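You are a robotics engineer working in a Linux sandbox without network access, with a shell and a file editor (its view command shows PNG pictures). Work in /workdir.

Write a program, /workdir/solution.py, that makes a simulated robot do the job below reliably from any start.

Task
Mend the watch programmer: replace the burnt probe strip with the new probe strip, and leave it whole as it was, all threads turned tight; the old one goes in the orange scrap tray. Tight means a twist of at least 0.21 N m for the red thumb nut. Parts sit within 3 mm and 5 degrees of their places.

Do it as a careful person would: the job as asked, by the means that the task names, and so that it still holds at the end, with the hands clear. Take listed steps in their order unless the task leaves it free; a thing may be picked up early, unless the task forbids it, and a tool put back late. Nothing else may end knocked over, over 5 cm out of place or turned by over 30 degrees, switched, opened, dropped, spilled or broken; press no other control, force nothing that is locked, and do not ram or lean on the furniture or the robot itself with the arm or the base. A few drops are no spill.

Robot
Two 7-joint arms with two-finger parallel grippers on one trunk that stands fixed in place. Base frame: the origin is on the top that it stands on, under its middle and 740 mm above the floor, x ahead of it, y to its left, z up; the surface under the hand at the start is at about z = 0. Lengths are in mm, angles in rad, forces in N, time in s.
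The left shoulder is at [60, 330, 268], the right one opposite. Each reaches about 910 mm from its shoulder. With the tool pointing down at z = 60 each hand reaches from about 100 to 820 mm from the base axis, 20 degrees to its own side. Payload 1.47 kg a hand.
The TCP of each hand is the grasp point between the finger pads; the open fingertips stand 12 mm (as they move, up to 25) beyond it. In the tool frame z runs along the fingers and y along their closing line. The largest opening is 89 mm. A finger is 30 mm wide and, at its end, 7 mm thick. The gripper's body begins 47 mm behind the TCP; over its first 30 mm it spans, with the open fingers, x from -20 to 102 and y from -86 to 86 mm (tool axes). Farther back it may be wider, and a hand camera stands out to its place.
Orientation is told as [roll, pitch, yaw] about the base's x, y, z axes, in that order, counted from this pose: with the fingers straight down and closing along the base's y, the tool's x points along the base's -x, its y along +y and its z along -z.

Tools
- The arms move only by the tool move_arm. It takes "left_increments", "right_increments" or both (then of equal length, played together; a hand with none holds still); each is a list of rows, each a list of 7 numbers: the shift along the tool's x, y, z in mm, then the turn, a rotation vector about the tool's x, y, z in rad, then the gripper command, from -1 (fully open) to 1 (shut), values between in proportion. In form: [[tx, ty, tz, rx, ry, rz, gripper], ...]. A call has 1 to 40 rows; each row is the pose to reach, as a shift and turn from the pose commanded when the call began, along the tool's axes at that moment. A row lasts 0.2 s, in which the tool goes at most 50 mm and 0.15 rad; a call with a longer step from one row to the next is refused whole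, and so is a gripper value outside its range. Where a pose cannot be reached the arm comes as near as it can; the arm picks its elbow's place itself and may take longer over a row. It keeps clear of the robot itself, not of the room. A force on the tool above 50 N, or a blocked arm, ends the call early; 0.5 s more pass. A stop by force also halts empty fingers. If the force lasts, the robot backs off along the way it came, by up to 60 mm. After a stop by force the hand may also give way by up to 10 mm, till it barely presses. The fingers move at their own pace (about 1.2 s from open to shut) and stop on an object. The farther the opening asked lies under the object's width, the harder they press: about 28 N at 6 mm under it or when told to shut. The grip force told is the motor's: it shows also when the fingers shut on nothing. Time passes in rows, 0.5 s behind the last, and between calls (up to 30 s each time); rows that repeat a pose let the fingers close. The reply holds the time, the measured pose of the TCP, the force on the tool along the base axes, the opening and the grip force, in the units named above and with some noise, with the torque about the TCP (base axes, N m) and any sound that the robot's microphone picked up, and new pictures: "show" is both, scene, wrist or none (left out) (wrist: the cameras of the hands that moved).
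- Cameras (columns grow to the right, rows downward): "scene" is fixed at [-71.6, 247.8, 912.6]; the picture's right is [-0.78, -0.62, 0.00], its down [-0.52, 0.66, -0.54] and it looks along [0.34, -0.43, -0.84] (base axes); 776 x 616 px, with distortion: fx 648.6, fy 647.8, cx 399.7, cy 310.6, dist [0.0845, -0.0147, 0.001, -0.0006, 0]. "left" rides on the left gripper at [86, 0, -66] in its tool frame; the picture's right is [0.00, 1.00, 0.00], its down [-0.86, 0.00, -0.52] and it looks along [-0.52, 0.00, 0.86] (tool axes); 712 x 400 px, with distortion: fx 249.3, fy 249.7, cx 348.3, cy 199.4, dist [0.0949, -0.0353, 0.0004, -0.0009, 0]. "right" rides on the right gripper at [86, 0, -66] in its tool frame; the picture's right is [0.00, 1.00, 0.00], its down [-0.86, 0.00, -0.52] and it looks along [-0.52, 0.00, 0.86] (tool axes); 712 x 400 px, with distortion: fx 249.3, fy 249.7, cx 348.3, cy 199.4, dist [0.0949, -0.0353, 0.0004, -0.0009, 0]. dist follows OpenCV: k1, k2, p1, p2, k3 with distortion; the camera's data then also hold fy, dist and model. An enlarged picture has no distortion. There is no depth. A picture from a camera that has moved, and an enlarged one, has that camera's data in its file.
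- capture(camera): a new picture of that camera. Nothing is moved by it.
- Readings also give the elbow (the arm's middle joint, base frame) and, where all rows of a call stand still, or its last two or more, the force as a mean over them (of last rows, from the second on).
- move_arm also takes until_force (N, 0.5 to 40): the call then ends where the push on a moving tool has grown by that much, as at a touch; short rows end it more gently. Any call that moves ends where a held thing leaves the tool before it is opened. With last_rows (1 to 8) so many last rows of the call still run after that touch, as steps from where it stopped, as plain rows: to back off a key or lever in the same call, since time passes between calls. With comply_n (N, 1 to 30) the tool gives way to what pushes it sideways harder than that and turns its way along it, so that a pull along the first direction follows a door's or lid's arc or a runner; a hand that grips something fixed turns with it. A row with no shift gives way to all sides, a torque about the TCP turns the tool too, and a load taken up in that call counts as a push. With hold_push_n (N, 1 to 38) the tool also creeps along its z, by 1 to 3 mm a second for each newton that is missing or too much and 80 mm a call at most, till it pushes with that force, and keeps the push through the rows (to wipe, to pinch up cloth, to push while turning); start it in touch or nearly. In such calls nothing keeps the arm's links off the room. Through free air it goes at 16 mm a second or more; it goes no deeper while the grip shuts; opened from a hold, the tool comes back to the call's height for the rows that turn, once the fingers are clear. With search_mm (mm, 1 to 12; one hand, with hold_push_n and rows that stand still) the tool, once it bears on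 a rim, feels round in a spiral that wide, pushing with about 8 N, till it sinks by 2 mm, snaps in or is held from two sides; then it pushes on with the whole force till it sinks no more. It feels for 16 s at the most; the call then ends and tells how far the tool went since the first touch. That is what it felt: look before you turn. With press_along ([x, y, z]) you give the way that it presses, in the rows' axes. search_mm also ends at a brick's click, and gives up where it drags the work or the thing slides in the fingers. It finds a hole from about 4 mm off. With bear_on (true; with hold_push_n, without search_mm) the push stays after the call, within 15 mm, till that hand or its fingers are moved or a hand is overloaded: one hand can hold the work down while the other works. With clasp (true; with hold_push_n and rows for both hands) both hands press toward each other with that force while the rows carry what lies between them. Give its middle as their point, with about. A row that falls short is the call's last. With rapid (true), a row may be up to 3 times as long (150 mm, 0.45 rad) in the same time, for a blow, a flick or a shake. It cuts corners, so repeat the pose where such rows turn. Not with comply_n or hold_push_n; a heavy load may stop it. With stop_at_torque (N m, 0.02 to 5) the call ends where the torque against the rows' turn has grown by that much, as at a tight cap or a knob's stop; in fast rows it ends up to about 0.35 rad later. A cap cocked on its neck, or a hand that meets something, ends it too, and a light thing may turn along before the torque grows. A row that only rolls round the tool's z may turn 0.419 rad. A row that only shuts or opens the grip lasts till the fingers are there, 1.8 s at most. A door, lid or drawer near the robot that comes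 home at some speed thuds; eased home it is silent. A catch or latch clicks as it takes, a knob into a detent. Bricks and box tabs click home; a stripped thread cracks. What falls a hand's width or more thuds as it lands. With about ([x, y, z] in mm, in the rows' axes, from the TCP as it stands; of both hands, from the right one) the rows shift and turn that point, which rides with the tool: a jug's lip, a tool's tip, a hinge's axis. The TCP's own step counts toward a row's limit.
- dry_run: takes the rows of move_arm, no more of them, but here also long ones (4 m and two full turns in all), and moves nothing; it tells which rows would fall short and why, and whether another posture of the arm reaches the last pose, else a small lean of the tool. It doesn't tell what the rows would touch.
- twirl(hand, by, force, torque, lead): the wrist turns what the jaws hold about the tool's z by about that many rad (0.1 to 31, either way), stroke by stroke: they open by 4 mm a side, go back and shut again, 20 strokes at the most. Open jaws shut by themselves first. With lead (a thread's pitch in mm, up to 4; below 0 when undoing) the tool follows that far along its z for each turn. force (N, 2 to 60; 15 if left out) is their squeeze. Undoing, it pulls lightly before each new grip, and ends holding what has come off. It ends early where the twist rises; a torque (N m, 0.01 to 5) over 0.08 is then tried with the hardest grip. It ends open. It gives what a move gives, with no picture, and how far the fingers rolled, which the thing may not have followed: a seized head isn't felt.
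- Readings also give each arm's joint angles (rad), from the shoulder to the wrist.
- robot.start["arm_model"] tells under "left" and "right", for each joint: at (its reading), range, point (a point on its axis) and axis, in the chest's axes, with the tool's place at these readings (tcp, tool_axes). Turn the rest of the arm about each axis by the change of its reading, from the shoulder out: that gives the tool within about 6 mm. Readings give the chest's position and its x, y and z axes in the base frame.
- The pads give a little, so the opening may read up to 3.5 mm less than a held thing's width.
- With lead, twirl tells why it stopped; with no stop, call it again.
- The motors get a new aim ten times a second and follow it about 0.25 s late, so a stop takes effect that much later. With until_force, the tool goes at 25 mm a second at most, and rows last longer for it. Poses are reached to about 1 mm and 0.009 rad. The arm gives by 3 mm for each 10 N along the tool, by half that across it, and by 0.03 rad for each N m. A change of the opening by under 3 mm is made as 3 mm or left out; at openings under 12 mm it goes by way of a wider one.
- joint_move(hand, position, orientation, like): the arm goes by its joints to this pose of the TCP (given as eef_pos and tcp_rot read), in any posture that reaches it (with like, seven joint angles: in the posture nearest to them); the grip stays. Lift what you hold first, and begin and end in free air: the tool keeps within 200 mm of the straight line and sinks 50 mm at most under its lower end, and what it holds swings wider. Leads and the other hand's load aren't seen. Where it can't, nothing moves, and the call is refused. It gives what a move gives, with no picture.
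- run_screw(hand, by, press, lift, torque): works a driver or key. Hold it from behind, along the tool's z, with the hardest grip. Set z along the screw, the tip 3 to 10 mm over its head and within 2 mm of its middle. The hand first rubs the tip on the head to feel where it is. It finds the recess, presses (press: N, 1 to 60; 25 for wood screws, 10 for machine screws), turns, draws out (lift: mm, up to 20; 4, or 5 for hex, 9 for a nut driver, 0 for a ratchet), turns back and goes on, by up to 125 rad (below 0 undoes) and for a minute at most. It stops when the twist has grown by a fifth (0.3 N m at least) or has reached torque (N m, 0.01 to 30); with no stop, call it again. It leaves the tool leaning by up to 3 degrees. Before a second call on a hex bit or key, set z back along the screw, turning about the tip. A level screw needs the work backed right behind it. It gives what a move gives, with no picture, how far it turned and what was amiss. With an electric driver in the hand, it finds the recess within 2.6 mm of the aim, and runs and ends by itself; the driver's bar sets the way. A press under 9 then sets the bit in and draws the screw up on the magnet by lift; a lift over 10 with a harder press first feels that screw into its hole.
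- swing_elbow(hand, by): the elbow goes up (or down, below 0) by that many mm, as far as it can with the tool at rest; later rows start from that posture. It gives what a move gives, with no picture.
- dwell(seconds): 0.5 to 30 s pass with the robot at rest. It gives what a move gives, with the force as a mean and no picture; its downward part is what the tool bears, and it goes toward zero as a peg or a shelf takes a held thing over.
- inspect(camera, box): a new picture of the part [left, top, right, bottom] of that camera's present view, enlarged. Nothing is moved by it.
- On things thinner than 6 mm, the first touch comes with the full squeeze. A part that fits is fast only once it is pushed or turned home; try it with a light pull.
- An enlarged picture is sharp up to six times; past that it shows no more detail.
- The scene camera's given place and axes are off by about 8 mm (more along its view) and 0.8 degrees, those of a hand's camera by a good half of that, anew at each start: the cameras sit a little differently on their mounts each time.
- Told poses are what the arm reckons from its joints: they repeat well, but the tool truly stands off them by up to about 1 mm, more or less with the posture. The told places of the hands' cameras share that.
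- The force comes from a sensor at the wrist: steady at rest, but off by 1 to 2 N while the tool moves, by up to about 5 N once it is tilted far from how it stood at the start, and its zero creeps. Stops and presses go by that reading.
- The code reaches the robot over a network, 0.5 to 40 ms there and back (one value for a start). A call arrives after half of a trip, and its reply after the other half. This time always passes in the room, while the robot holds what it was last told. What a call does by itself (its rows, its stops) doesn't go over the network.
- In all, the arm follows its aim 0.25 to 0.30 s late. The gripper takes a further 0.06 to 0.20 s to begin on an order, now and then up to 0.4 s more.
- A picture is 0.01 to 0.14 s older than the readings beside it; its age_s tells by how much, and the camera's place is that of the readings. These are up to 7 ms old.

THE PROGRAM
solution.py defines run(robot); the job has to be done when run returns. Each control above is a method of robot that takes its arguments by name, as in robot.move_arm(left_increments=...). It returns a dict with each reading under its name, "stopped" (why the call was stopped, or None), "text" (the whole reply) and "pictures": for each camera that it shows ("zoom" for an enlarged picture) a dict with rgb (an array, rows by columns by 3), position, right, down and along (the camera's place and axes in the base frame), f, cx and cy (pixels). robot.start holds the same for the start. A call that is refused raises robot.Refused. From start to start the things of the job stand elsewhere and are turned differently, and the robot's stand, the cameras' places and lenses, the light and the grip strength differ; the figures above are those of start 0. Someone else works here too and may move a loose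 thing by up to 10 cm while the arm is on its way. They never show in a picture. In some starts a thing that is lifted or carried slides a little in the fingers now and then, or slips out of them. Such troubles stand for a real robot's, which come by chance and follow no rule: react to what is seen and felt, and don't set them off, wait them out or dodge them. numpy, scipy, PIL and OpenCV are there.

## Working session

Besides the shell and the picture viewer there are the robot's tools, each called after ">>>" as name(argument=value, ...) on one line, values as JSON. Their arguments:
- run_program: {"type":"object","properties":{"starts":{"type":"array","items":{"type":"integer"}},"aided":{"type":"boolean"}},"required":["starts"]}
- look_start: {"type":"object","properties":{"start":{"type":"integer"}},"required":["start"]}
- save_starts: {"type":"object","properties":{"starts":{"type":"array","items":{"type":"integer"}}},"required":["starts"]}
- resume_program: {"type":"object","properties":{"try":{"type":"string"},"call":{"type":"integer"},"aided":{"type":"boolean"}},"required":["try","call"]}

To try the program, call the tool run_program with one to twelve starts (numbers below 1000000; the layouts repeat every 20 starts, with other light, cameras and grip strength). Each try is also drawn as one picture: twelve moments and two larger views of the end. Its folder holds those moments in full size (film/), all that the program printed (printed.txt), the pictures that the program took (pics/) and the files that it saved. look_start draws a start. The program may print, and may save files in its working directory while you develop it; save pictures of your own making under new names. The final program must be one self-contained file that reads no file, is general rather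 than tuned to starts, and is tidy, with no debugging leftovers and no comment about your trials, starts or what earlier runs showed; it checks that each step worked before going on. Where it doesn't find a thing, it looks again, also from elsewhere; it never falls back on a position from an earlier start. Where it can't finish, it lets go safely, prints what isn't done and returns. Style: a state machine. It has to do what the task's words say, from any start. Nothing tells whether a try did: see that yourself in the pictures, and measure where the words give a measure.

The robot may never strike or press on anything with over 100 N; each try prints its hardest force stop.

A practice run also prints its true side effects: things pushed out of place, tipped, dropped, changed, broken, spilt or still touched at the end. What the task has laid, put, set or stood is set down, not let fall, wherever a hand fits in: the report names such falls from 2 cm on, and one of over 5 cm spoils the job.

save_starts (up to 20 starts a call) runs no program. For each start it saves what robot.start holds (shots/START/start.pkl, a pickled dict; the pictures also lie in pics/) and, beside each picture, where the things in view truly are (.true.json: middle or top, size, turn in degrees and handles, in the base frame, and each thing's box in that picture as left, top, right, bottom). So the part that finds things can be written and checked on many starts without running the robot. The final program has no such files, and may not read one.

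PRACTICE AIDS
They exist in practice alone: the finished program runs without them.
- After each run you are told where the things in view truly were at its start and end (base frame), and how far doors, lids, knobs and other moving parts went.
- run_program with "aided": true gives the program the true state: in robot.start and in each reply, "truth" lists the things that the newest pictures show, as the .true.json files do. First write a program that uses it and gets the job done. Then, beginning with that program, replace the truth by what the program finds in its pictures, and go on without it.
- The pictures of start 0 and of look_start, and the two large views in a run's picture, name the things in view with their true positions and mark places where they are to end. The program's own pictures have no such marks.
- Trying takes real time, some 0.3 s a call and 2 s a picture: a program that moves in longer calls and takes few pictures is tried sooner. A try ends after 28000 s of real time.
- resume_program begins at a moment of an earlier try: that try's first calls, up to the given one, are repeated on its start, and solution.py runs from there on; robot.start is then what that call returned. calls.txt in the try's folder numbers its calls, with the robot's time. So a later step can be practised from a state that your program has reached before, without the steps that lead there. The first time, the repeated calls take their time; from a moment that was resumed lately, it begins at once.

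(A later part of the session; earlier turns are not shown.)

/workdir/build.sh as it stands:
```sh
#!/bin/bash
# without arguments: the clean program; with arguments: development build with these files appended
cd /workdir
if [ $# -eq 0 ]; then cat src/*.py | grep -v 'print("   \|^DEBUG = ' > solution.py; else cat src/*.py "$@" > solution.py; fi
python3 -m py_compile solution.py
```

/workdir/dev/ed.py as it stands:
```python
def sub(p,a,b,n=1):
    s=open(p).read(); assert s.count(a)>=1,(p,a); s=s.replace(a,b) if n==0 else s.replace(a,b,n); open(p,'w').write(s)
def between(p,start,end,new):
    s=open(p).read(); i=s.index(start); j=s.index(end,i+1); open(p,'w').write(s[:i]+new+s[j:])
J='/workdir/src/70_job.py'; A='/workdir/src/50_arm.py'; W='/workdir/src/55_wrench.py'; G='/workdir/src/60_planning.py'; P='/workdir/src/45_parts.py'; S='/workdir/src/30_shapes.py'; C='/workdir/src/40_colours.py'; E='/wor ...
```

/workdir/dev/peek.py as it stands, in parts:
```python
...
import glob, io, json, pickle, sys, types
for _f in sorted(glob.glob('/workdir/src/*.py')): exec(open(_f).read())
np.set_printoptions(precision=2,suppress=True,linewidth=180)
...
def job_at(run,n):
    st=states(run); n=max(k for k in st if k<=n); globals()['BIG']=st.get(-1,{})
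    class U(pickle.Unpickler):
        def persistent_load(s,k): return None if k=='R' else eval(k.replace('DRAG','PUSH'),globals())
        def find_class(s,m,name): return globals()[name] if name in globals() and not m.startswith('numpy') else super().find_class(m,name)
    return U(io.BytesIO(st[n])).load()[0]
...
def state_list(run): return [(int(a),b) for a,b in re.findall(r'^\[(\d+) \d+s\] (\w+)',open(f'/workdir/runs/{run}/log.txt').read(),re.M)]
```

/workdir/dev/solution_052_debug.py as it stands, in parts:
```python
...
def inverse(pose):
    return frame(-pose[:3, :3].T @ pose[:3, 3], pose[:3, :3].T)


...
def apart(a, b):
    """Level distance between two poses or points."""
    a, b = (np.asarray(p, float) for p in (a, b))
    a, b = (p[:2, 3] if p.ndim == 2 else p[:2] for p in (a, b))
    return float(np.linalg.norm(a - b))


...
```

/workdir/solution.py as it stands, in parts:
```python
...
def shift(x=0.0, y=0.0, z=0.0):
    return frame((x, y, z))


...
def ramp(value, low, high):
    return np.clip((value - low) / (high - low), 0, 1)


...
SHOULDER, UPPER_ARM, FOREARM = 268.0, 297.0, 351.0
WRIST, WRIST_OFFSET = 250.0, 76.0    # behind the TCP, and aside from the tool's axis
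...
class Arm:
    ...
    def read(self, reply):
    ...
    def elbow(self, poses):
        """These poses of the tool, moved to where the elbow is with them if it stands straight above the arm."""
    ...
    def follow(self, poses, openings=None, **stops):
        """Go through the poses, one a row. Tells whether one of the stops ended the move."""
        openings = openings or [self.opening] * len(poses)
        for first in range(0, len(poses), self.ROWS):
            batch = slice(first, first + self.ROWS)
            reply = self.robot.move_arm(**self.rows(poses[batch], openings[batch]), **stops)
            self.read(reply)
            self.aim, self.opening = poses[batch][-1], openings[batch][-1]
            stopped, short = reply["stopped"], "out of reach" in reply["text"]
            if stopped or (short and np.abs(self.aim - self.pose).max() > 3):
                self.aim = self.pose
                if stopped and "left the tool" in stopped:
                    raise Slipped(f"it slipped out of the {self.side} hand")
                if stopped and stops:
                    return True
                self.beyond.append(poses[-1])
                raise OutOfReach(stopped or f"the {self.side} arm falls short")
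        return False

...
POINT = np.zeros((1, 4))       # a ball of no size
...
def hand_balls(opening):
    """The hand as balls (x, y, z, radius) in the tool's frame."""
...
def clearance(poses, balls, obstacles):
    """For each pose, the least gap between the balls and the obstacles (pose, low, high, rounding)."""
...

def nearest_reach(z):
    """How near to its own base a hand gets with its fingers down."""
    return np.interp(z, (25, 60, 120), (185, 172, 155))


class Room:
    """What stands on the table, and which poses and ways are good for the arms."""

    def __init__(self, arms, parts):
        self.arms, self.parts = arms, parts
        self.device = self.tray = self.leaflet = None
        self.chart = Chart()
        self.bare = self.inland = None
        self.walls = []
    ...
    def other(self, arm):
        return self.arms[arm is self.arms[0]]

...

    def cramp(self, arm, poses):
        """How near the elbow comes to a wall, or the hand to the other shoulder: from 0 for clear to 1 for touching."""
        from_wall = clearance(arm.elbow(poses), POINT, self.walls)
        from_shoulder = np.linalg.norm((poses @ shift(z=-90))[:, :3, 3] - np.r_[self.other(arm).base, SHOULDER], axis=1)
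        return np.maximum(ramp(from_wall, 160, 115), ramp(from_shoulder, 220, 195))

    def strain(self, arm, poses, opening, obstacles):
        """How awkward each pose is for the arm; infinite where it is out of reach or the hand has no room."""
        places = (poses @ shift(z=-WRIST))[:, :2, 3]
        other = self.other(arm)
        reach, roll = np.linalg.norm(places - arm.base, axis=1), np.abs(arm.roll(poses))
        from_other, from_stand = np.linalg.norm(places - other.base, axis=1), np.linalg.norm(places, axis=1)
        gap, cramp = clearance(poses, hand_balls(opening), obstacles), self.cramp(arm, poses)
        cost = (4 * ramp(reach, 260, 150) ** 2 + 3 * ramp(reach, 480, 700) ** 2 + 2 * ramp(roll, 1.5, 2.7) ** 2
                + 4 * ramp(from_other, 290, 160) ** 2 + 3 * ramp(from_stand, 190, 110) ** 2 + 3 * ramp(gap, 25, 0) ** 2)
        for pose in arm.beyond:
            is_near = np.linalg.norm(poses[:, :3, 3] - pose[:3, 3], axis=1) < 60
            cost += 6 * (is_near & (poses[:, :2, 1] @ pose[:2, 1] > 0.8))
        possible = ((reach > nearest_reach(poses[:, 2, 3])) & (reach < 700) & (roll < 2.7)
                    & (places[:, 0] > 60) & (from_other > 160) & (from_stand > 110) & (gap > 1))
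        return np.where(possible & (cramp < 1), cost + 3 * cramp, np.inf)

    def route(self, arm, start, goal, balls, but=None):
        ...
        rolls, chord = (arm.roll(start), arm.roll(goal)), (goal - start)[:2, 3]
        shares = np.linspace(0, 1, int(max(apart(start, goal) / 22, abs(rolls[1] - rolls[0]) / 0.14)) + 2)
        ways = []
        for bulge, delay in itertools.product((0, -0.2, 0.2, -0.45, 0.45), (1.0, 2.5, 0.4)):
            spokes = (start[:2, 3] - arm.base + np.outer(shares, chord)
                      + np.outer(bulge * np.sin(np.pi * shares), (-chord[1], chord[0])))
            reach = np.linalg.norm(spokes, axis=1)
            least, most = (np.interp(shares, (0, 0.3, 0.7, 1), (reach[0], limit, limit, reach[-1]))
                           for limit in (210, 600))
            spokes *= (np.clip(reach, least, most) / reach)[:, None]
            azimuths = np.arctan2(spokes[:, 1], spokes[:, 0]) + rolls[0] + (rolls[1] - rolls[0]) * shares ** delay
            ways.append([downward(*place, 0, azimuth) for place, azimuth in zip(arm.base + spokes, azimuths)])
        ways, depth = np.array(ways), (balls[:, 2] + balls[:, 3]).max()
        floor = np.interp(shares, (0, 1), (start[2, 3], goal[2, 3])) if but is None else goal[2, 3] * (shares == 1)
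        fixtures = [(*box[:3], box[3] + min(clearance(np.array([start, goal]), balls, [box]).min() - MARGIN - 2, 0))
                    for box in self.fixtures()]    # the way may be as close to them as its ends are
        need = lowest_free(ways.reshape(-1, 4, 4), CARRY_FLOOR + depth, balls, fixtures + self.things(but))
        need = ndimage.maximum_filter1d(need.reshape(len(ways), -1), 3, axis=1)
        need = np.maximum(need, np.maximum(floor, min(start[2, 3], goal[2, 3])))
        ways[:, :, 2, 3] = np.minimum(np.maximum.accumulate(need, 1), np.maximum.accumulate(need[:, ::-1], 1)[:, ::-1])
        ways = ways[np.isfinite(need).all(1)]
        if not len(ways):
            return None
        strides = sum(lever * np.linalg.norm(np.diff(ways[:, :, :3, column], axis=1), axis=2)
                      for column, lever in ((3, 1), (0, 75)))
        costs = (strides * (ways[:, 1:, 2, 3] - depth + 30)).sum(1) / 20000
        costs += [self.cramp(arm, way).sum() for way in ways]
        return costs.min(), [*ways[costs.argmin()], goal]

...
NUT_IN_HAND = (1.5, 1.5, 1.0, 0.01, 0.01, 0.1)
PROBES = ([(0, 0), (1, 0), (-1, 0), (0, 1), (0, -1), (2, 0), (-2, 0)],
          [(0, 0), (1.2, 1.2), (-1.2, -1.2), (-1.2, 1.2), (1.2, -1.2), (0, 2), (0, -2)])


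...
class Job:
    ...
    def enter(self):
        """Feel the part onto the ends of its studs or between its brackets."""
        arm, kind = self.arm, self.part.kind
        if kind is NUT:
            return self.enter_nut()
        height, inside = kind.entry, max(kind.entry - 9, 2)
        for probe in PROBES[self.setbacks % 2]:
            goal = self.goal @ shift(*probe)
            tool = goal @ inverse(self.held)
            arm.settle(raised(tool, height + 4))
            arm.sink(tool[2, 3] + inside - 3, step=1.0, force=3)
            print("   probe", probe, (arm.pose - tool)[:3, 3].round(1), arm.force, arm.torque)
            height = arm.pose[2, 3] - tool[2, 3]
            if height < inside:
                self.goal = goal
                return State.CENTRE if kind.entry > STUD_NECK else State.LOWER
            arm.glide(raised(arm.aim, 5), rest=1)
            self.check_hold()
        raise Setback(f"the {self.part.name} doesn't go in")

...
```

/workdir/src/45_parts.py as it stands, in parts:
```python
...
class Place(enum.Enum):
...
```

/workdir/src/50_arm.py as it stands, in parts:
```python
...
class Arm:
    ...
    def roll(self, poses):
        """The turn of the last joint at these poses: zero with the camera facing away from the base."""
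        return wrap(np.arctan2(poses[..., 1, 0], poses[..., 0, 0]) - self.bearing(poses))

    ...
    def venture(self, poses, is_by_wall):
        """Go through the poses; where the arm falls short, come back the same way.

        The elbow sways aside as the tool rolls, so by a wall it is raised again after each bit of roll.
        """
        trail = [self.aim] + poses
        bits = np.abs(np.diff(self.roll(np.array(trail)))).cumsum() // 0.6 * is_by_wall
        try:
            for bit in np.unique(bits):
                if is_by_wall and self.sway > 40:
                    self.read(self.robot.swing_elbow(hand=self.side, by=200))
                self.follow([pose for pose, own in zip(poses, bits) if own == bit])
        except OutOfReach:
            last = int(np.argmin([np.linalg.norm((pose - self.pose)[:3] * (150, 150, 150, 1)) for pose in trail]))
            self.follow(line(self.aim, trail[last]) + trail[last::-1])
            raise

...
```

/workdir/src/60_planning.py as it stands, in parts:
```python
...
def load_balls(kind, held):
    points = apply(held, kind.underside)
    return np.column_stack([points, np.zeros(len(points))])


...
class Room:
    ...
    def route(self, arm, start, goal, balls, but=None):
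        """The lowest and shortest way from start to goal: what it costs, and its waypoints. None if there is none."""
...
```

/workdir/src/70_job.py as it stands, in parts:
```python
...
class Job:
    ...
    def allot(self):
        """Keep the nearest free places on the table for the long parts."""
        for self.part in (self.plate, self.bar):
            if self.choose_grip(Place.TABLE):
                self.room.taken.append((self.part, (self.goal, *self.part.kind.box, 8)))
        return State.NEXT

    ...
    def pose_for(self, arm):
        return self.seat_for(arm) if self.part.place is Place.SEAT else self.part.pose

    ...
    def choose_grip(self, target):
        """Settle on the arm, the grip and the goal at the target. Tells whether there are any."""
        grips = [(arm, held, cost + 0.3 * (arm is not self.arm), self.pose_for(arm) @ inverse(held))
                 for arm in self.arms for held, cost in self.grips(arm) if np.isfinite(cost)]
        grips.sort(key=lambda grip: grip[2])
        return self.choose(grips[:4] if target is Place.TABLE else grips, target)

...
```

```bash
cd /workdir && cp solution.py dev/solution_059_debug.py && mkdir -p dev/src059 && cp src/* dev/src059/ && python3 - <<'E'
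exec(open('dev/ed.py').read())
sub(A,'''                if stopped and stops:
''','''                if stopped and stops and "blocked" not in stopped:
''')
sub(J,'''PROBES = ([(0, 0), (1, 0), (-1, 0), (0, 1), (0, -1), (2, 0), (-2, 0)],
          [(0, 0), (1.2, 1.2), (-1.2, -1.2), (-1.2, 1.2), (1.2, -1.2), (0, 2), (0, -2)])
''','''PROBES = ((0, 0), (1, 0), (-1, 0), (2, 0), (-2, 0), (0, 1), (0, -1), (1.2, 1.2), (-1.2, -1.2), (-1.2, 1.2), (1.2, -1.2))
''')
sub(J,'for probe in PROBES[self.setbacks % 2]:','for probe in PROBES:')
between(G,'def nearest_reach(z):','class Room:','''def leeway(arm, poses):
    """How much nearer to its own base the arm could bring its hand, at the height of these poses."""
    reach = np.linalg.norm((poses @ shift(z=-WRIST))[:, :2, 3] - arm.base, axis=1)
    return reach - np.interp(poses[:, 2, 3], (25, 60, 120), (185, 172, 155))


''')
between(G,'    def cramp(self, arm, poses):','    def strain(','''    def cramp(self, arm, poses):
        """How near the elbow comes to a wall, or the hand to the other shoulder: from 0 for clear to 1 for touching.

        With the hand close to the arm's base, the elbow has to stand aside.
        """
        from_wall = clearance(arm.elbow(poses), POINT, self.walls) - 130 * ramp(leeway(arm, poses), 40, 10)
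        from_shoulder = np.linalg.norm((poses @ shift(z=-90))[:, :3, 3] - np.r_[self.other(arm).base, SHOULDER], axis=1)
        return np.maximum(ramp(from_wall, 160, 115), ramp(from_shoulder, 220, 195))

''')
sub(G,'''        gap, cramp = clearance(poses, hand_balls(opening), obstacles), self.cramp(arm, poses)
        cost = (4 * ramp(reach, 260, 150) ** 2 +''','''        gap, cramp, spare = clearance(poses, hand_balls(opening), obstacles), self.cramp(arm, poses), leeway(arm, poses)
        cost = (4 * ramp(spare, 85, -10) ** 2 +''')
sub(G,'''        possible = ((reach > nearest_reach(poses[:, 2, 3])) & (reach < 700) & (roll < 2.7)
                    & (places[:, 0] > 60) & (from_other > 160) & (from_stand > 110) & (gap > 1))
        return np.where(possible & (cramp < 1), cost + 3 * cramp, np.inf)''','''        possible = ((spare > 0) & (reach < 700) & (roll < 2.7) & (places[:, 0] > 60) & (from_other > 160)
                    & (from_stand > 110) & (gap > 1) & (cramp < 1))
        return np.where(possible, cost + 3 * cramp, np.inf)''')
sub(G,'for limit in (210, 600))','for limit in (225, 600))')
sub(G,'''        ways = ways[np.isfinite(need).all(1)]
''','''        is_even = np.linalg.norm(np.diff(ways[:, :, :2, 3], axis=1), axis=2).max(1) < 60
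        ways = ways[np.isfinite(need).all(1) & is_even]
''')
E
python3 dev/lint.py; cat dev/allot.py | head -60; grep -n "nearest_reach" src/* dev/*.py | grep -v solution_
```

```text
exec(open('/workdir/dev/peek.py').read())
import time,glob,os
ims=[]
for run in sorted(glob.glob('/workdir/runs/03[23]_start*')):
    run=os.path.basename(run)
    try: n=[n for n,s in state_list(run) if s=='SIGHT'][0]; job=job_at(run,n)
    except Exception as e: continue
    if not hasattr(job.room,'walls') or run.split('_')[1] in [r for r,_ in ims]: continue
    t=time.time(); job.room.taken=[]; job.allot()
    out=[]
    im=np.dstack([np.where(job.room.bare>0,120,40)]*3).astype('u1'); im=cv2.resize(im,None,fx=2,fy=2,interpolation=cv2.INTER_NEAREST)
    def draw(pose,kind,col):
        lo,hi=kind.box; P=apply(pose,[(lo[0],lo[1],0),(hi[0],lo[1],0),(hi[0],hi[1],0),(lo[0],hi[1],0)])
        cv2.polylines(im,[np.rint((P[:,:2]-job.room.chart.low)/2)[:,::-1].astype(np.int32)],True,col,1)
    for st in job.steps[:4]:
        job.part=st.part; assert job.choose_grip(Place.TABLE)
        balls=np.vstack([hand_balls(st.part.kind.size[1]), load_balls(st.part.kind, job.held)])
        c,w=job.room.route(job.arm,job.pose_for(job.arm)@inverse(job.held),job.goal@inverse(job.held),balls,st.part)
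        out.append(f"{job.arm.side[0]}{c:.1f}")
        draw(st.part.pose,st.part.kind,(255,255,255)); draw(job.goal,st.part.kind,{PLATE:(0,255,255),BAR:(0,255,0),NUT:(0,0,255)}[st.part.kind])
        st.part.pose,st.part.place=job.goal,Place.TABLE
    print(run,out,'%.1fs'%(time.time()-t))
    ims.append((run.split('_')[1],im[::-1,::-1][20:,100:-110].copy()))
tile([i for _,i in ims[:12]],3)
```

```bash
cd /workdir && cat > dev/tplan.py <<'E'
"""Offline plan of all steps for the layouts: python3 dev/tplan.py [srcdir]"""
import sys
_src=open('/workdir/dev/peek.py').read()
if len(sys.argv)>1: _src=_src.replace('/workdir/src/','/workdir/'+sys.argv[1]+'/')
exec(_src)
import time,os
runs={}
for r in sorted(glob.glob('/workdir/runs/05[239]_start*')): runs[int(r.split('start')[1])%20]=os.path.basename(r)
for lay,run in sorted(runs.items()):
    n=[n for n,s in state_list(run) if s=='SIGHT'][0]; job=job_at(run,n)
    for a in job.arms: a.beyond=[]
    t=time.time(); job.room.taken=[]; job.allot(); out=[]; tot=0
    for st in job.steps[:10]:
        job.part=st.part
        for _ in range(3):
            ok=job.choose_grip(st.place) or job.choose_grip(Place.TABLE)
            if not ok: out.append('FAIL'); break
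            arm=job.arm; t0,t1=job.pose_for(arm)@inverse(job.held),job.goal@inverse(job.held)
            balls=np.vstack([hand_balls(st.part.kind.size[1]), load_balls(st.part.kind, job.held)])
            c,w=job.room.route(arm,t0,t1,balls,st.part); tot+=c
            big=max(apart(a,b) for a,b in zip(w,w[1:]))
            out.append(f"{arm.side[0]}{apart(t0,arm.base):.0f}>{apart(t1,arm.base):.0f}"+('!' if big>60 else '')+('T' if job.target is not st.place else ''))
            st.part.pose,st.part.place=job.goal,job.target
            if job.target is st.place: break
    print(lay,' '.join(out),'%.1f %.0fs'%(tot,time.time()-t),flush=True)
E
(python3 dev/tplan.py dev/src059 > /tmp/old.txt 2>&1 &) ; python3 dev/tplan.py > /tmp/new.txt 2>&1; sleep 8; paste -d'\n' /tmp/old.txt /tmp/new.txt
```

```text
0 l362>241 r202>252 r282>423 l467>262 r282>239 r537>282 l262>467 l459>467 l241>362 r252>202 18.4 8s
0 l362>241 r202>268 r282>423 l467>296 r282>239 r537>282 l296>467 l459>467 l241>362 r268>202 18.2 8s
1 l348>247 r273>241 r352>427 r352>216 r352>279 l232>443 r216>352 r427>352 r445>447 r241>273 14.1 11s
1 l348>242 r273>377 r352>256 l443>264 r352>279 l247>457 l264>443 l426>443 l242>348 r377>273 14.5 9s
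2 l341>245 l474>540 l397>298 l397>333 r532>384 l207>425 l333>397 l298>397 l245>341 l540>474 13.6 12s
2 l341>245 l474>540 l397>298 l397>333 r532>384 l207>425 l333>397 l298>397 l245>341 l540>474 13.6 12s
3 r294>413 r171>252 r211>216 r211>492 r211>293 r503>252 r492>211 r216>211 r413>294 r252>171 15.5 9s
3 r294>384 r171>437 r211>268 r211>492 r211>293 r497>241 r492>211 r268>211 r384>294 r437>171 21.0 10s
4 r426>533 r233>213 r323>215 l428>192 r323>222 l214>434 l190>421 r215>323 l289>319 r213>233 20.3 11s
4 r426>455 l528>439 r323>365 l421>258 r323>222 l229>448 l258>421 r365>323 r455>426 r236>233 18.9 9s
5 r492>233 r305>262 r393>414 l400>292 r393>269 l211>400 l292>400 l277>400 r233>492 r262>305 18.6 9s
5 l312>218 l500>348 l400>414 l400>292 r393>269 l237>425 l292>400 l414>400 l218>312 l348>500 16.1 9s
6 l319>209 r234>320 r324>523 l421>272 r324>224 l233>421 l272>421 l369>421 l209>319 r320>234 16.8 8s
6 l319>209 r234>312 r324>484 l421>272 r324>224 l233>421 l272>421 l400>421 l209>319 r312>234 15.5 8s
7 l430>265 r228>258 r281>241 l532>362 r281>306 r453>281 l362>532 r241>281 l265>430 r258>228 16.4 12s
7 l430>265 r228>258 r281>256 l532>362 r281>306 r453>281 l362>532 r256>281 r520>364 r258>228 16.6 12s
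8 l310>430 l500>531 l400>308 l400>216 r393>268 l225>400 l216>400 l308>400 r262>492 r197>304 14.7 9s
8 l310>430 l500>511 l400>308 l400>216 r393>268 l225>400 l216>400 l308>400 r262>492 l511>500 14.8 9s
9 r405>536 r246>258 r315>400 l488>262 r315>285 l281>488 l262>488 r400>315 r536>405 r258>246 14.7 8s
9 r405>536 r246>258 r315>400 r315>414 r315>285 l281>488 l277>488 r400>315 r536>405 r258>246 14.7 8s
10 l319>308 l528>453 l421>447 l421>271 r324>224 l207>462 l271>421 l447>421 l308>319 r216>234 15.9 8s
10 l319>292 l528>453 l421>447 l421>328 r324>224 l221>476 l328>421 l447>421 l292>319 r216>234 17.1 8s
11 l344>241 r384>346 r372>491 r372>219 r372>525 l207>485 r219>372 r491>372 l241>344 r346>384 11.7 12s
11 r395>262 r384>470 r372>491 r372>280 r372>525 r547>372 r280>372 r491>372 r262>395 r470>384 13.4 12s
12 l458>262 r277>240 l555>329 r321>254 r321>350 r514>321 r254>321 l329>555 l262>458 r240>277 15.5 12s
12 l458>347 r277>262 l555>329 r321>268 r321>350 r514>321 r268>321 l329>555 l347>458 r262>277 15.4 12s
13 r294>216 r171>222 r211>342 r211>533 r211>293 r388>211 r533>211 r342>211 r216>294 r222>171 15.7 11s
13 l453>323 r171>364 r211>342 r211>533 r211>293 r388>211 r533>211 r342>211 l323>453 r364>171 17.7 11s
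14 l453>283 r170>206 r211>252 r211>512 r211>293 r447>240 r512>211 r252>211 r418>294 r206>170 21.5 11s
14 l453>283 r170>445 r211>252 r211>512 r211>293 r447>240 r512>211 r252>211 r418>294 r445>170 21.8 11s
15 r405>497 r246>457 r315>262 r315>237 r315>285 l203>488 r237>315 r262>315 r497>405 r457>246 19.4 8s
15 r405>497 r246>457 r315>262 r315>251 r315>285 r547>315 r251>315 r262>315 r497>405 r457>246 19.5 8s
16 l430>324 r228>258 l532>265 l532>247 r281>304 r523>291 r445>281 l265>532 l324>430 r258>228 17.8 12s
16 l430>324 r228>258 l532>265 l532>292 r281>304 r523>291 r399>281 l265>532 l324>430 r258>228 17.2 11s
17 l318>388 l482>520 l392>292 l392>414 r462>323 l186>438 l414>392 l292>392 l388>318 r265>375 13.7 11s
17 l318>388 l482>520 l392>292 l392>414 r462>323 l186>438 l414>392 l292>392 l388>318 r265>375 13.7 10s
18 l319>265 l482>520 l392>269 l392>312 r462>321 l195>438 l312>392 l269>392 l265>319 r265>375 16.2 12s
18 l319>265 l482>520 l392>282 l392>312 r462>321 l195>438 l312>392 l282>392 l265>319 r265>375 16.5 11s
19 l334>233 r431>423 r421>292 r421>266 r421>557 l207>493 l479>449 r292>421 l233>334 r423>431 14.1 10s
19 l334>262 r431>423 r421>292 r421>266 r421>557 l220>508 l479>449 r292>421 r430>442 r423>431 14.0 11s
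```

```bash
cd /workdir && python3 - <<'E'
exec(open('dev/ed.py').read())
sub(A,'''        The elbow sways aside as the tool rolls, so by a wall it is raised again after each bit of roll.
''','''        The elbow sways aside as the tool rolls, so it is raised first, and by a wall again after each bit of roll.
''')
sub(A,'if is_by_wall and self.sway > 40:','if self.sway > (40 if is_by_wall else 150):')
E
python3 dev/lint.py; ./build.sh dev/debug.py
```

```text
(no output)
```

>>> run_program(starts=[144,145,146,147,148,149,150,151,152,153,154,155])

```text
start 144: the program ran to its end; ended at 901 s after 546 calls; force stops 0; side effects: none; picture: runs/060_start144/film.png
truly, at the start (base frame, mm): new probe strip middle [254.0, 382.0, 10.0], turned -178.0 degrees; nest plate middle [230.0, -55.0, 53.0], turned -90.0 degrees; clamp bar middle [230.0, -55.0, 75.0], turned -90.0 degrees; blue watch module middle [230.0, 20.0, 60.0], turned -90.0 degrees; blue watch module middle [230.0, -30.0, 60.0], turned -90.0 degrees; blue watch module middle [230.0, -80.0, 60.0], turned -90.0 degrees; blue watch module middle [230.0, -130.0, 60.0], turned -90.0 degrees; red thumb nut middle [230.0, 60.0, 93.0], turned -90.0 degrees; red thumb nut middle [230.0, -170.0, 93.0], turned -90.0 degrees; orange scrap tray top [280.0, -375.0, 4.0], turned -90.0 degrees; leaflet middle [446.0, 8.0, 133.0], turned -96.0 degrees; orange scrap tray middle [280.0, -375.0, 17.0], turned -90.0 degrees
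truly, at the end (base frame, mm): nest plate middle [230.0, -54.0, 53.0], turned -90.0 degrees; clamp bar middle [230.0, -54.0, 75.0], turned -90.0 degrees; blue watch module middle [230.0, 21.0, 61.0], turned -90.0 degrees; blue watch module middle [230.0, -29.0, 60.0], turned -90.0 degrees; blue watch module middle [230.0, -79.0, 60.0], turned -90.0 degrees; blue watch module middle [230.0, -129.0, 60.0], turned -90.0 degrees; red thumb nut middle [230.0, 60.0, 94.0], turned -82.0 degrees; red thumb nut middle [230.0, -170.0, 93.0], turned 167.0 degrees; burnt probe strip middle [279.0, -375.0, 14.0], turned -90.0 degrees; orange scrap tray top [280.0, -375.0, 4.0], turned -90.0 degrees
SUMMARY calls 546 clock 901 MB 183 left []

start 145: the program ran to its end; ended at 916 s after 567 calls; force stops 0; side effects: none; picture: runs/060_start145/film.png
truly, at the start (base frame, mm): new probe strip middle [269.0, 280.0, 10.0], turned 133.0 degrees; nest plate middle [280.0, -5.0, 53.0], turned -90.0 degrees; clamp bar middle [280.0, -5.0, 75.0], turned -90.0 degrees; blue watch module middle [280.0, 70.0, 60.0], turned -90.0 degrees; blue watch module middle [280.0, 20.0, 60.0], turned -90.0 degrees; blue watch module middle [280.0, -30.0, 60.0], turned -90.0 degrees; blue watch module middle [280.0, -80.0, 60.0], turned -90.0 degrees; red thumb nut middle [280.0, 110.0, 93.0], turned -90.0 degrees; red thumb nut middle [280.0, -120.0, 93.0], turned -90.0 degrees; orange scrap tray top [330.0, -325.0, 4.0], turned -90.0 degrees; leaflet middle [528.0, -48.0, 133.0], turned -92.0 degrees; orange scrap tray middle [330.0, -325.0, 17.0], turned -90.0 degrees
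truly, at the end (base frame, mm): nest plate middle [280.0, -4.0, 53.0], turned -90.0 degrees; clamp bar middle [280.0, -5.0, 75.0], turned -90.0 degrees; blue watch module middle [280.0, 71.0, 60.0], turned -90.0 degrees; blue watch module middle [280.0, 21.0, 60.0], turned -90.0 degrees; blue watch module middle [280.0, -29.0, 60.0], turned -90.0 degrees; blue watch module middle [281.0, -80.0, 60.0], turned -90.0 degrees; red thumb nut middle [280.0, 110.0, 93.0], turned -179.0 degrees; red thumb nut middle [280.0, -120.0, 93.0], turned -110.0 degrees; burnt probe strip middle [329.0, -325.0, 14.0], turned -90.0 degrees; orange scrap tray top [330.0, -325.0, 4.0], turned -90.0 degrees
SUMMARY calls 567 clock 916 MB 182 left []

start 146: the program ran to its end; ended at 916 s after 558 calls; force stops 0; side effects: none; picture: runs/060_start146/film.png
truly, at the start (base frame, mm): new probe strip middle [276.0, 245.0, 10.0], turned -86.0 degrees; nest plate middle [230.0, -55.0, 53.0], turned -90.0 degrees; clamp bar middle [230.0, -55.0, 75.0], turned -90.0 degrees; blue watch module middle [230.0, 20.0, 60.0], turned -90.0 degrees; blue watch module middle [230.0, -30.0, 60.0], turned -90.0 degrees; blue watch module middle [230.0, -80.0, 60.0], turned -90.0 degrees; blue watch module middle [230.0, -130.0, 60.0], turned -90.0 degrees; red thumb nut middle [230.0, 60.0, 93.0], turned -90.0 degrees; red thumb nut middle [230.0, -170.0, 93.0], turned -90.0 degrees; orange scrap tray top [280.0, -375.0, 4.0], turned -90.0 degrees; leaflet middle [509.0, 66.0, 133.0], turned -92.0 degrees; orange scrap tray middle [280.0, -375.0, 17.0], turned -90.0 degrees
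truly, at the end (base frame, mm): nest plate middle [231.0, -54.0, 53.0], turned -90.0 degrees; clamp bar middle [230.0, -54.0, 75.0], turned -90.0 degrees; blue watch module middle [231.0, 21.0, 60.0], turned -90.0 degrees; blue watch module middle [231.0, -29.0, 60.0], turned -90.0 degrees; blue watch module middle [231.0, -79.0, 60.0], turned -90.0 degrees; blue watch module middle [231.0, -129.0, 60.0], turned -90.0 degrees; red thumb nut middle [230.0, 60.0, 93.0], turned -143.0 degrees; red thumb nut middle [230.0, -170.0, 93.0], turned 61.0 degrees; burnt probe strip middle [279.0, -375.0, 14.0], turned -90.0 degrees; orange scrap tray top [280.0, -375.0, 4.0], turned -90.0 degrees
SUMMARY calls 558 clock 916 MB 182 left []

start 147: the program ran to its end; ended at 912 s after 530 calls; force stops 0; side effects: none; picture: runs/060_start147/film.png
truly, at the start (base frame, mm): new probe strip middle [285.0, 62.0, 10.0], turned 160.0 degrees; nest plate middle [280.0, -155.0, 53.0], turned -90.0 degrees; clamp bar middle [280.0, -155.0, 75.0], turned -90.0 degrees; blue watch module middle [280.0, -80.0, 60.0], turned -90.0 degrees; blue watch module middle [280.0, -130.0, 60.0], turned -90.0 degrees; blue watch module middle [280.0, -180.0, 60.0], turned -90.0 degrees; blue watch module middle [280.0, -230.0, 60.0], turned -90.0 degrees; red thumb nut middle [280.0, -40.0, 93.0], turned -90.0 degrees; red thumb nut middle [280.0, -270.0, 93.0], turned -90.0 degrees; orange scrap tray top [330.0, -475.0, 4.0], turned -90.0 degrees; orange scrap tray middle [330.0, -475.0, 17.0], turned -90.0 degrees; leaflet middle [528.0, -226.0, 133.0], turned -96.0 degrees
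truly, at the end (base frame, mm): nest plate middle [280.0, -155.0, 53.0], turned -90.0 degrees; clamp bar middle [281.0, -155.0, 75.0], turned -90.0 degrees; blue watch module middle [280.0, -80.0, 60.0], turned -90.0 degrees; blue watch module middle [280.0, -130.0, 60.0], turned -90.0 degrees; blue watch module middle [280.0, -180.0, 60.0], turned -90.0 degrees; blue watch module middle [280.0, -231.0, 60.0], turned -90.0 degrees; red thumb nut middle [280.0, -40.0, 93.0], turned -141.0 degrees; red thumb nut middle [280.0, -270.0, 93.0], turned -175.0 degrees; burnt probe strip middle [329.0, -472.0, 14.0], turned -90.0 degrees; orange scrap tray top [330.0, -475.0, 4.0], turned -90.0 degrees
SUMMARY calls 530 clock 912 MB 182 left []

start 148: the program ran to its end; ended at 900 s after 545 calls; force stops 0; side effects: none; picture: runs/060_start148/film.png
truly, at the start (base frame, mm): new probe strip middle [286.0, 312.0, 10.0], turned -95.0 degrees; nest plate middle [280.0, -5.0, 53.0], turned -90.0 degrees; clamp bar middle [280.0, -5.0, 75.0], turned -90.0 degrees; blue watch module middle [280.0, 70.0, 60.0], turned -90.0 degrees; blue watch module middle [280.0, 20.0, 60.0], turned -90.0 degrees; blue watch module middle [280.0, -30.0, 60.0], turned -90.0 degrees; blue watch module middle [280.0, -80.0, 60.0], turned -90.0 degrees; red thumb nut middle [280.0, 110.0, 93.0], turned -90.0 degrees; red thumb nut middle [280.0, -120.0, 93.0], turned -90.0 degrees; orange scrap tray top [330.0, -325.0, 4.0], turned -90.0 degrees; leaflet middle [508.0, 64.0, 133.0], turned -101.0 degrees; orange scrap tray middle [330.0, -325.0, 17.0], turned -90.0 degrees
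truly, at the end (base frame, mm): nest plate middle [281.0, -5.0, 53.0], turned -90.0 degrees; clamp bar middle [281.0, -5.0, 75.0], turned -90.0 degrees; blue watch module middle [281.0, 70.0, 60.0], turned -90.0 degrees; blue watch module middle [281.0, 20.0, 60.0], turned -90.0 degrees; blue watch module middle [281.0, -30.0, 60.0], turned -90.0 degrees; blue watch module middle [281.0, -80.0, 60.0], turned -90.0 degrees; red thumb nut middle [280.0, 110.0, 93.0], turned -120.0 degrees; red thumb nut middle [280.0, -120.0, 93.0], turned 138.0 degrees; burnt probe strip middle [328.0, -325.0, 14.0], turned -90.0 degrees; orange scrap tray top [330.0, -325.0, 4.0], turned -90.0 degrees
SUMMARY calls 545 clock 900 MB 183 left []

start 149: the program ran to its end; ended at 893 s after 564 calls; force stops 0; side effects: none; picture: runs/060_start149/film.png
truly, at the start (base frame, mm): new probe strip middle [321.0, 225.0, 10.0], turned 55.0 degrees; nest plate middle [280.0, -105.0, 53.0], turned -90.0 degrees; clamp bar middle [280.0, -105.0, 75.0], turned -90.0 degrees; blue watch module middle [280.0, -30.0, 60.0], turned -90.0 degrees; blue watch module middle [280.0, -80.0, 60.0], turned -90.0 degrees; blue watch module middle [280.0, -130.0, 60.0], turned -90.0 degrees; blue watch module middle [280.0, -180.0, 60.0], turned -90.0 degrees; red thumb nut middle [280.0, 10.0, 93.0], turned -90.0 degrees; red thumb nut middle [280.0, -220.0, 93.0], turned -90.0 degrees; orange scrap tray top [330.0, -425.0, 4.0], turned -90.0 degrees; orange scrap tray middle [330.0, -425.0, 17.0], turned -90.0 degrees; leaflet middle [560.0, -92.0, 133.0], turned -89.0 degrees
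truly, at the end (base frame, mm): nest plate middle [281.0, -106.0, 53.0], turned -90.0 degrees; clamp bar middle [281.0, -104.0, 75.0], turned -90.0 degrees; blue watch module middle [280.0, -31.0, 60.0], turned -90.0 degrees; blue watch module middle [280.0, -81.0, 60.0], turned -90.0 degrees; blue watch module middle [281.0, -131.0, 60.0], turned -90.0 degrees; blue watch module middle [281.0, -181.0, 60.0], turned -90.0 degrees; red thumb nut middle [280.0, 10.0, 93.0], turned -144.0 degrees; red thumb nut middle [280.0, -220.0, 93.0], turned 168.0 degrees; burnt probe strip middle [331.0, -425.0, 14.0], turned -90.0 degrees; orange scrap tray top [330.0, -425.0, 4.0], turned -90.0 degrees
SUMMARY calls 564 clock 893 MB 183 left []

start 150: the program ran to its end; ended at 746 s after 327 calls; force stops 1, the hardest at 50 N; side effects: none; picture: runs/060_start150/film.png
truly, at the start (base frame, mm): new probe strip middle [229.0, 327.0, 10.0], turned 146.0 degrees; nest plate middle [230.0, -55.0, 53.0], turned -90.0 degrees; clamp bar middle [230.0, -55.0, 75.0], turned -90.0 degrees; blue watch module middle [230.0, 20.0, 60.0], turned -90.0 degrees; blue watch module middle [230.0, -30.0, 60.0], turned -90.0 degrees; blue watch module middle [230.0, -80.0, 60.0], turned -90.0 degrees; blue watch module middle [230.0, -130.0, 60.0], turned -90.0 degrees; red thumb nut middle [230.0, 60.0, 93.0], turned -90.0 degrees; red thumb nut middle [230.0, -170.0, 93.0], turned -90.0 degrees; orange scrap tray top [280.0, -375.0, 4.0], turned -90.0 degrees; leaflet middle [497.0, -102.0, 133.0], turned -94.0 degrees; orange scrap tray middle [280.0, -375.0, 17.0], turned -90.0 degrees
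truly, at the end (base frame, mm): new probe strip middle [157.0, 432.0, 10.0], turned 146.0 degrees; nest plate middle [257.0, 183.0, 6.0], turned -22.0 degrees; clamp bar middle [370.0, 360.0, 9.0], turned -22.0 degrees; blue watch module middle [187.0, 211.0, 14.0], turned -22.0 degrees; blue watch module middle [233.0, 192.0, 14.0], turned -22.0 degrees; blue watch module middle [279.0, 173.0, 14.0], turned -22.0 degrees; blue watch module middle [326.0, 154.0, 14.0], turned -22.0 degrees; red thumb nut middle [370.0, 248.0, 10.0], turned -127.0 degrees; red thumb nut middle [127.0, -105.0, 10.0], turned 163.0 degrees; burnt probe strip middle [278.0, -374.0, 14.0], turned -90.0 degrees; orange scrap tray top [280.0, -375.0, 4.0], turned -90.0 degrees
Setback in PUSH: no hand gets at the new probe strip
SUMMARY calls 327 clock 746 MB 253 left ['new probe strip in its seat']

start 151: the program ran to its end; ended at 894 s after 514 calls; force stops 0; side effects: none; picture: runs/060_start151/film.png
truly, at the start (base frame, mm): new probe strip middle [191.0, 206.0, 10.0], turned 161.0 degrees; nest plate middle [308.0, -53.0, 53.0], turned -45.0 degrees; clamp bar middle [308.0, -53.0, 75.0], turned -45.0 degrees; blue watch module middle [255.0, 0.0, 60.0], turned -45.0 degrees; blue watch module middle [290.0, -35.0, 60.0], turned -45.0 degrees; blue watch module middle [325.0, -71.0, 60.0], turned -45.0 degrees; blue watch module middle [361.0, -106.0, 60.0], turned -45.0 degrees; red thumb nut middle [226.0, 28.0, 93.0], turned -45.0 degrees; red thumb nut middle [389.0, -134.0, 93.0], turned -45.0 degrees; orange scrap tray top [569.0, -244.0, 4.0], turned -45.0 degrees; leaflet middle [465.0, 181.0, 133.0], turned -45.0 degrees; orange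 scrap tray middle [569.0, -244.0, 17.0], turned -45.0 degrees
truly, at the end (base frame, mm): new probe strip middle [308.0, -52.0, 45.0], turned 135.0 degrees; nest plate middle [307.0, -52.0, 53.0], turned -45.0 degrees; clamp bar middle [309.0, -53.0, 75.0], turned -45.0 degrees; blue watch module middle [254.0, 1.0, 60.0], turned -45.0 degrees; blue watch module middle [289.0, -35.0, 60.0], turned -45.0 degrees; blue watch module middle [325.0, -70.0, 60.0], turned -45.0 degrees; blue watch module middle [360.0, -106.0, 60.0], turned -45.0 degrees; red thumb nut middle [226.0, 28.0, 93.0], turned -126.0 degrees; red thumb nut middle [389.0, -134.0, 93.0], turned -161.0 degrees; burnt probe strip middle [569.0, -243.0, 14.0], turned -45.0 degrees; orange scrap tray top [569.0, -244.0, 4.0], turned -45.0 degrees
SUMMARY calls 514 clock 894 MB 182 left []

start 152: the program ran to its end; ended at 938 s after 532 calls; force stops 0; side effects: none; picture: runs/060_start152/film.png
truly, at the start (base frame, mm): new probe strip middle [345.0, 96.0, 10.0], turned 152.0 degrees; nest plate middle [330.0, -155.0, 53.0], turned -90.0 degrees; clamp bar middle [330.0, -155.0, 75.0], turned -90.0 degrees; blue watch module middle [330.0, -80.0, 60.0], turned -90.0 degrees; blue watch module middle [330.0, -130.0, 60.0], turned -90.0 degrees; blue watch module middle [330.0, -180.0, 60.0], turned -90.0 degrees; blue watch module middle [330.0, -230.0, 60.0], turned -90.0 degrees; red thumb nut middle [330.0, -40.0, 93.0], turned -90.0 degrees; red thumb nut middle [330.0, -270.0, 93.0], turned -90.0 degrees; orange scrap tray top [380.0, -475.0, 4.0], turned -90.0 degrees; orange scrap tray middle [380.0, -475.0, 17.0], turned -90.0 degrees; leaflet middle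 [587.0, -157.0, 133.0], turned -90.0 degrees
truly, at the end (base frame, mm): nest plate middle [331.0, -155.0, 53.0], turned -90.0 degrees; clamp bar middle [331.0, -154.0, 75.0], turned -90.0 degrees; blue watch module middle [331.0, -80.0, 60.0], turned -90.0 degrees; blue watch module middle [331.0, -130.0, 60.0], turned -90.0 degrees; blue watch module middle [331.0, -180.0, 60.0], turned -90.0 degrees; blue watch module middle [331.0, -230.0, 60.0], turned -90.0 degrees; red thumb nut middle [330.0, -40.0, 93.0], turned -154.0 degrees; red thumb nut middle [330.0, -270.0, 93.0], turned -106.0 degrees; burnt probe strip middle [380.0, -475.0, 14.0], turned -90.0 degrees; orange scrap tray top [380.0, -475.0, 4.0], turned -90.0 degrees
Setback in CARRY: it slipped out of the right hand
SUMMARY calls 532 clock 938 MB 190 left []

start 153: the program ran to its end; ended at 1048 s after 577 calls; force stops 0; side effects: none; picture: runs/060_start153/film.png
truly, at the start (base frame, mm): new probe strip middle [222.0, 23.0, 10.0], turned 123.0 degrees; nest plate middle [230.0, -205.0, 53.0], turned -90.0 degrees; clamp bar middle [230.0, -205.0, 75.0], turned -90.0 degrees; blue watch module middle [230.0, -130.0, 60.0], turned -90.0 degrees; blue watch module middle [230.0, -180.0, 60.0], turned -90.0 degrees; blue watch module middle [230.0, -230.0, 60.0], turned -90.0 degrees; blue watch module middle [230.0, -280.0, 60.0], turned -90.0 degrees; red thumb nut middle [230.0, -90.0, 93.0], turned -90.0 degrees; red thumb nut middle [230.0, -320.0, 93.0], turned -90.0 degrees; orange scrap tray top [280.0, -525.0, 4.0], turned -90.0 degrees; orange scrap tray middle [280.0, -525.0, 17.0], turned -90.0 degrees; leaflet middle [497.0, -229.0, 133.0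], turned -94.0 degrees
truly, at the end (base frame, mm): nest plate middle [231.0, -204.0, 53.0], turned -90.0 degrees; clamp bar middle [230.0, -205.0, 75.0], turned -90.0 degrees; blue watch module middle [231.0, -129.0, 60.0], turned -90.0 degrees; blue watch module middle [231.0, -179.0, 60.0], turned -90.0 degrees; blue watch module middle [231.0, -229.0, 60.0], turned -90.0 degrees; blue watch module middle [231.0, -279.0, 60.0], turned -90.0 degrees; red thumb nut middle [230.0, -90.0, 93.0], turned -129.0 degrees; red thumb nut middle [230.0, -320.0, 93.0], turned 31.0 degrees; burnt probe strip middle [279.0, -527.0, 14.0], turned -90.0 degrees; orange scrap tray top [280.0, -525.0, 4.0], turned -90.0 degrees
Setback in CARRY: it slipped out of the right hand
SUMMARY calls 577 clock 1048 MB 190 left []

start 154: the program ran to its end; ended at 1019 s after 560 calls; force stops 0; side effects: none; picture: runs/060_start154/film.png
truly, at the start (base frame, mm): new probe strip middle [114.0, 71.0, 10.0], turned 106.0 degrees; nest plate middle [230.0, -205.0, 53.0], turned -90.0 degrees; clamp bar middle [230.0, -205.0, 75.0], turned -90.0 degrees; blue watch module middle [230.0, -130.0, 60.0], turned -90.0 degrees; blue watch module middle [230.0, -180.0, 60.0], turned -90.0 degrees; blue watch module middle [230.0, -230.0, 60.0], turned -90.0 degrees; blue watch module middle [230.0, -280.0, 60.0], turned -90.0 degrees; red thumb nut middle [230.0, -90.0, 93.0], turned -90.0 degrees; red thumb nut middle [230.0, -320.0, 93.0], turned -90.0 degrees; orange scrap tray top [280.0, -525.0, 4.0], turned -90.0 degrees; leaflet middle [464.0, -145.0, 133.0], turned -85.0 degrees; orange scrap tray middle [280.0, -525.0, 17.0], turned -90.0 degrees
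truly, at the end (base frame, mm): new probe strip middle [231.0, -205.0, 45.0], turned 90.0 degrees; nest plate middle [231.0, -205.0, 53.0], turned -90.0 degrees; clamp bar middle [231.0, -205.0, 75.0], turned -90.0 degrees; blue watch module middle [230.0, -130.0, 60.0], turned -90.0 degrees; blue watch module middle [230.0, -180.0, 60.0], turned -90.0 degrees; blue watch module middle [230.0, -230.0, 60.0], turned -90.0 degrees; blue watch module middle [231.0, -280.0, 60.0], turned -90.0 degrees; red thumb nut middle [230.0, -90.0, 93.0], turned 177.0 degrees; red thumb nut middle [230.0, -320.0, 93.0], turned 173.0 degrees; burnt probe strip middle [280.0, -526.0, 14.0], turned -90.0 degrees; orange scrap tray top [280.0, -525.0, 4.0], turned -90.0 degrees
Setback in SIGHT: the right arm falls short
SUMMARY calls 560 clock 1019 MB 250 left []

start 155: the program ran to its end; ended at 924 s after 570 calls; force stops 0; side effects: none; picture: runs/060_start155/film.png
truly, at the start (base frame, mm): new probe strip middle [213.0, 197.0, 10.0], turned -109.0 degrees; nest plate middle [280.0, -105.0, 53.0], turned -90.0 degrees; clamp bar middle [280.0, -105.0, 75.0], turned -90.0 degrees; blue watch module middle [280.0, -30.0, 60.0], turned -90.0 degrees; blue watch module middle [280.0, -80.0, 60.0], turned -90.0 degrees; blue watch module middle [280.0, -130.0, 60.0], turned -90.0 degrees; blue watch module middle [280.0, -180.0, 60.0], turned -90.0 degrees; red thumb nut middle [280.0, 10.0, 93.0], turned -90.0 degrees; red thumb nut middle [280.0, -220.0, 93.0], turned -90.0 degrees; orange scrap tray top [330.0, -425.0, 4.0], turned -90.0 degrees; leaflet middle [483.0, -51.0, 133.0], turned -81.0 degrees; orange scrap tray middle [330.0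, -425.0, 17.0], turned -90.0 degrees
truly, at the end (base frame, mm): new probe strip middle [280.0, -104.0, 45.0], turned -90.0 degrees; nest plate middle [281.0, -105.0, 53.0], turned -90.0 degrees; clamp bar middle [281.0, -105.0, 75.0], turned -90.0 degrees; blue watch module middle [281.0, -30.0, 60.0], turned -90.0 degrees; blue watch module middle [280.0, -80.0, 60.0], turned -90.0 degrees; blue watch module middle [280.0, -130.0, 60.0], turned -90.0 degrees; blue watch module middle [280.0, -180.0, 60.0], turned -90.0 degrees; red thumb nut middle [280.0, 10.0, 93.0], turned -152.0 degrees; red thumb nut middle [280.0, -220.0, 93.0], turned -103.0 degrees; burnt probe strip middle [329.0, -426.0, 14.0], turned -90.0 degrees; orange scrap tray top [330.0, -425.0, 4.0], turned -90.0 degrees
SUMMARY calls 570 clock 924 MB 183 left []
```

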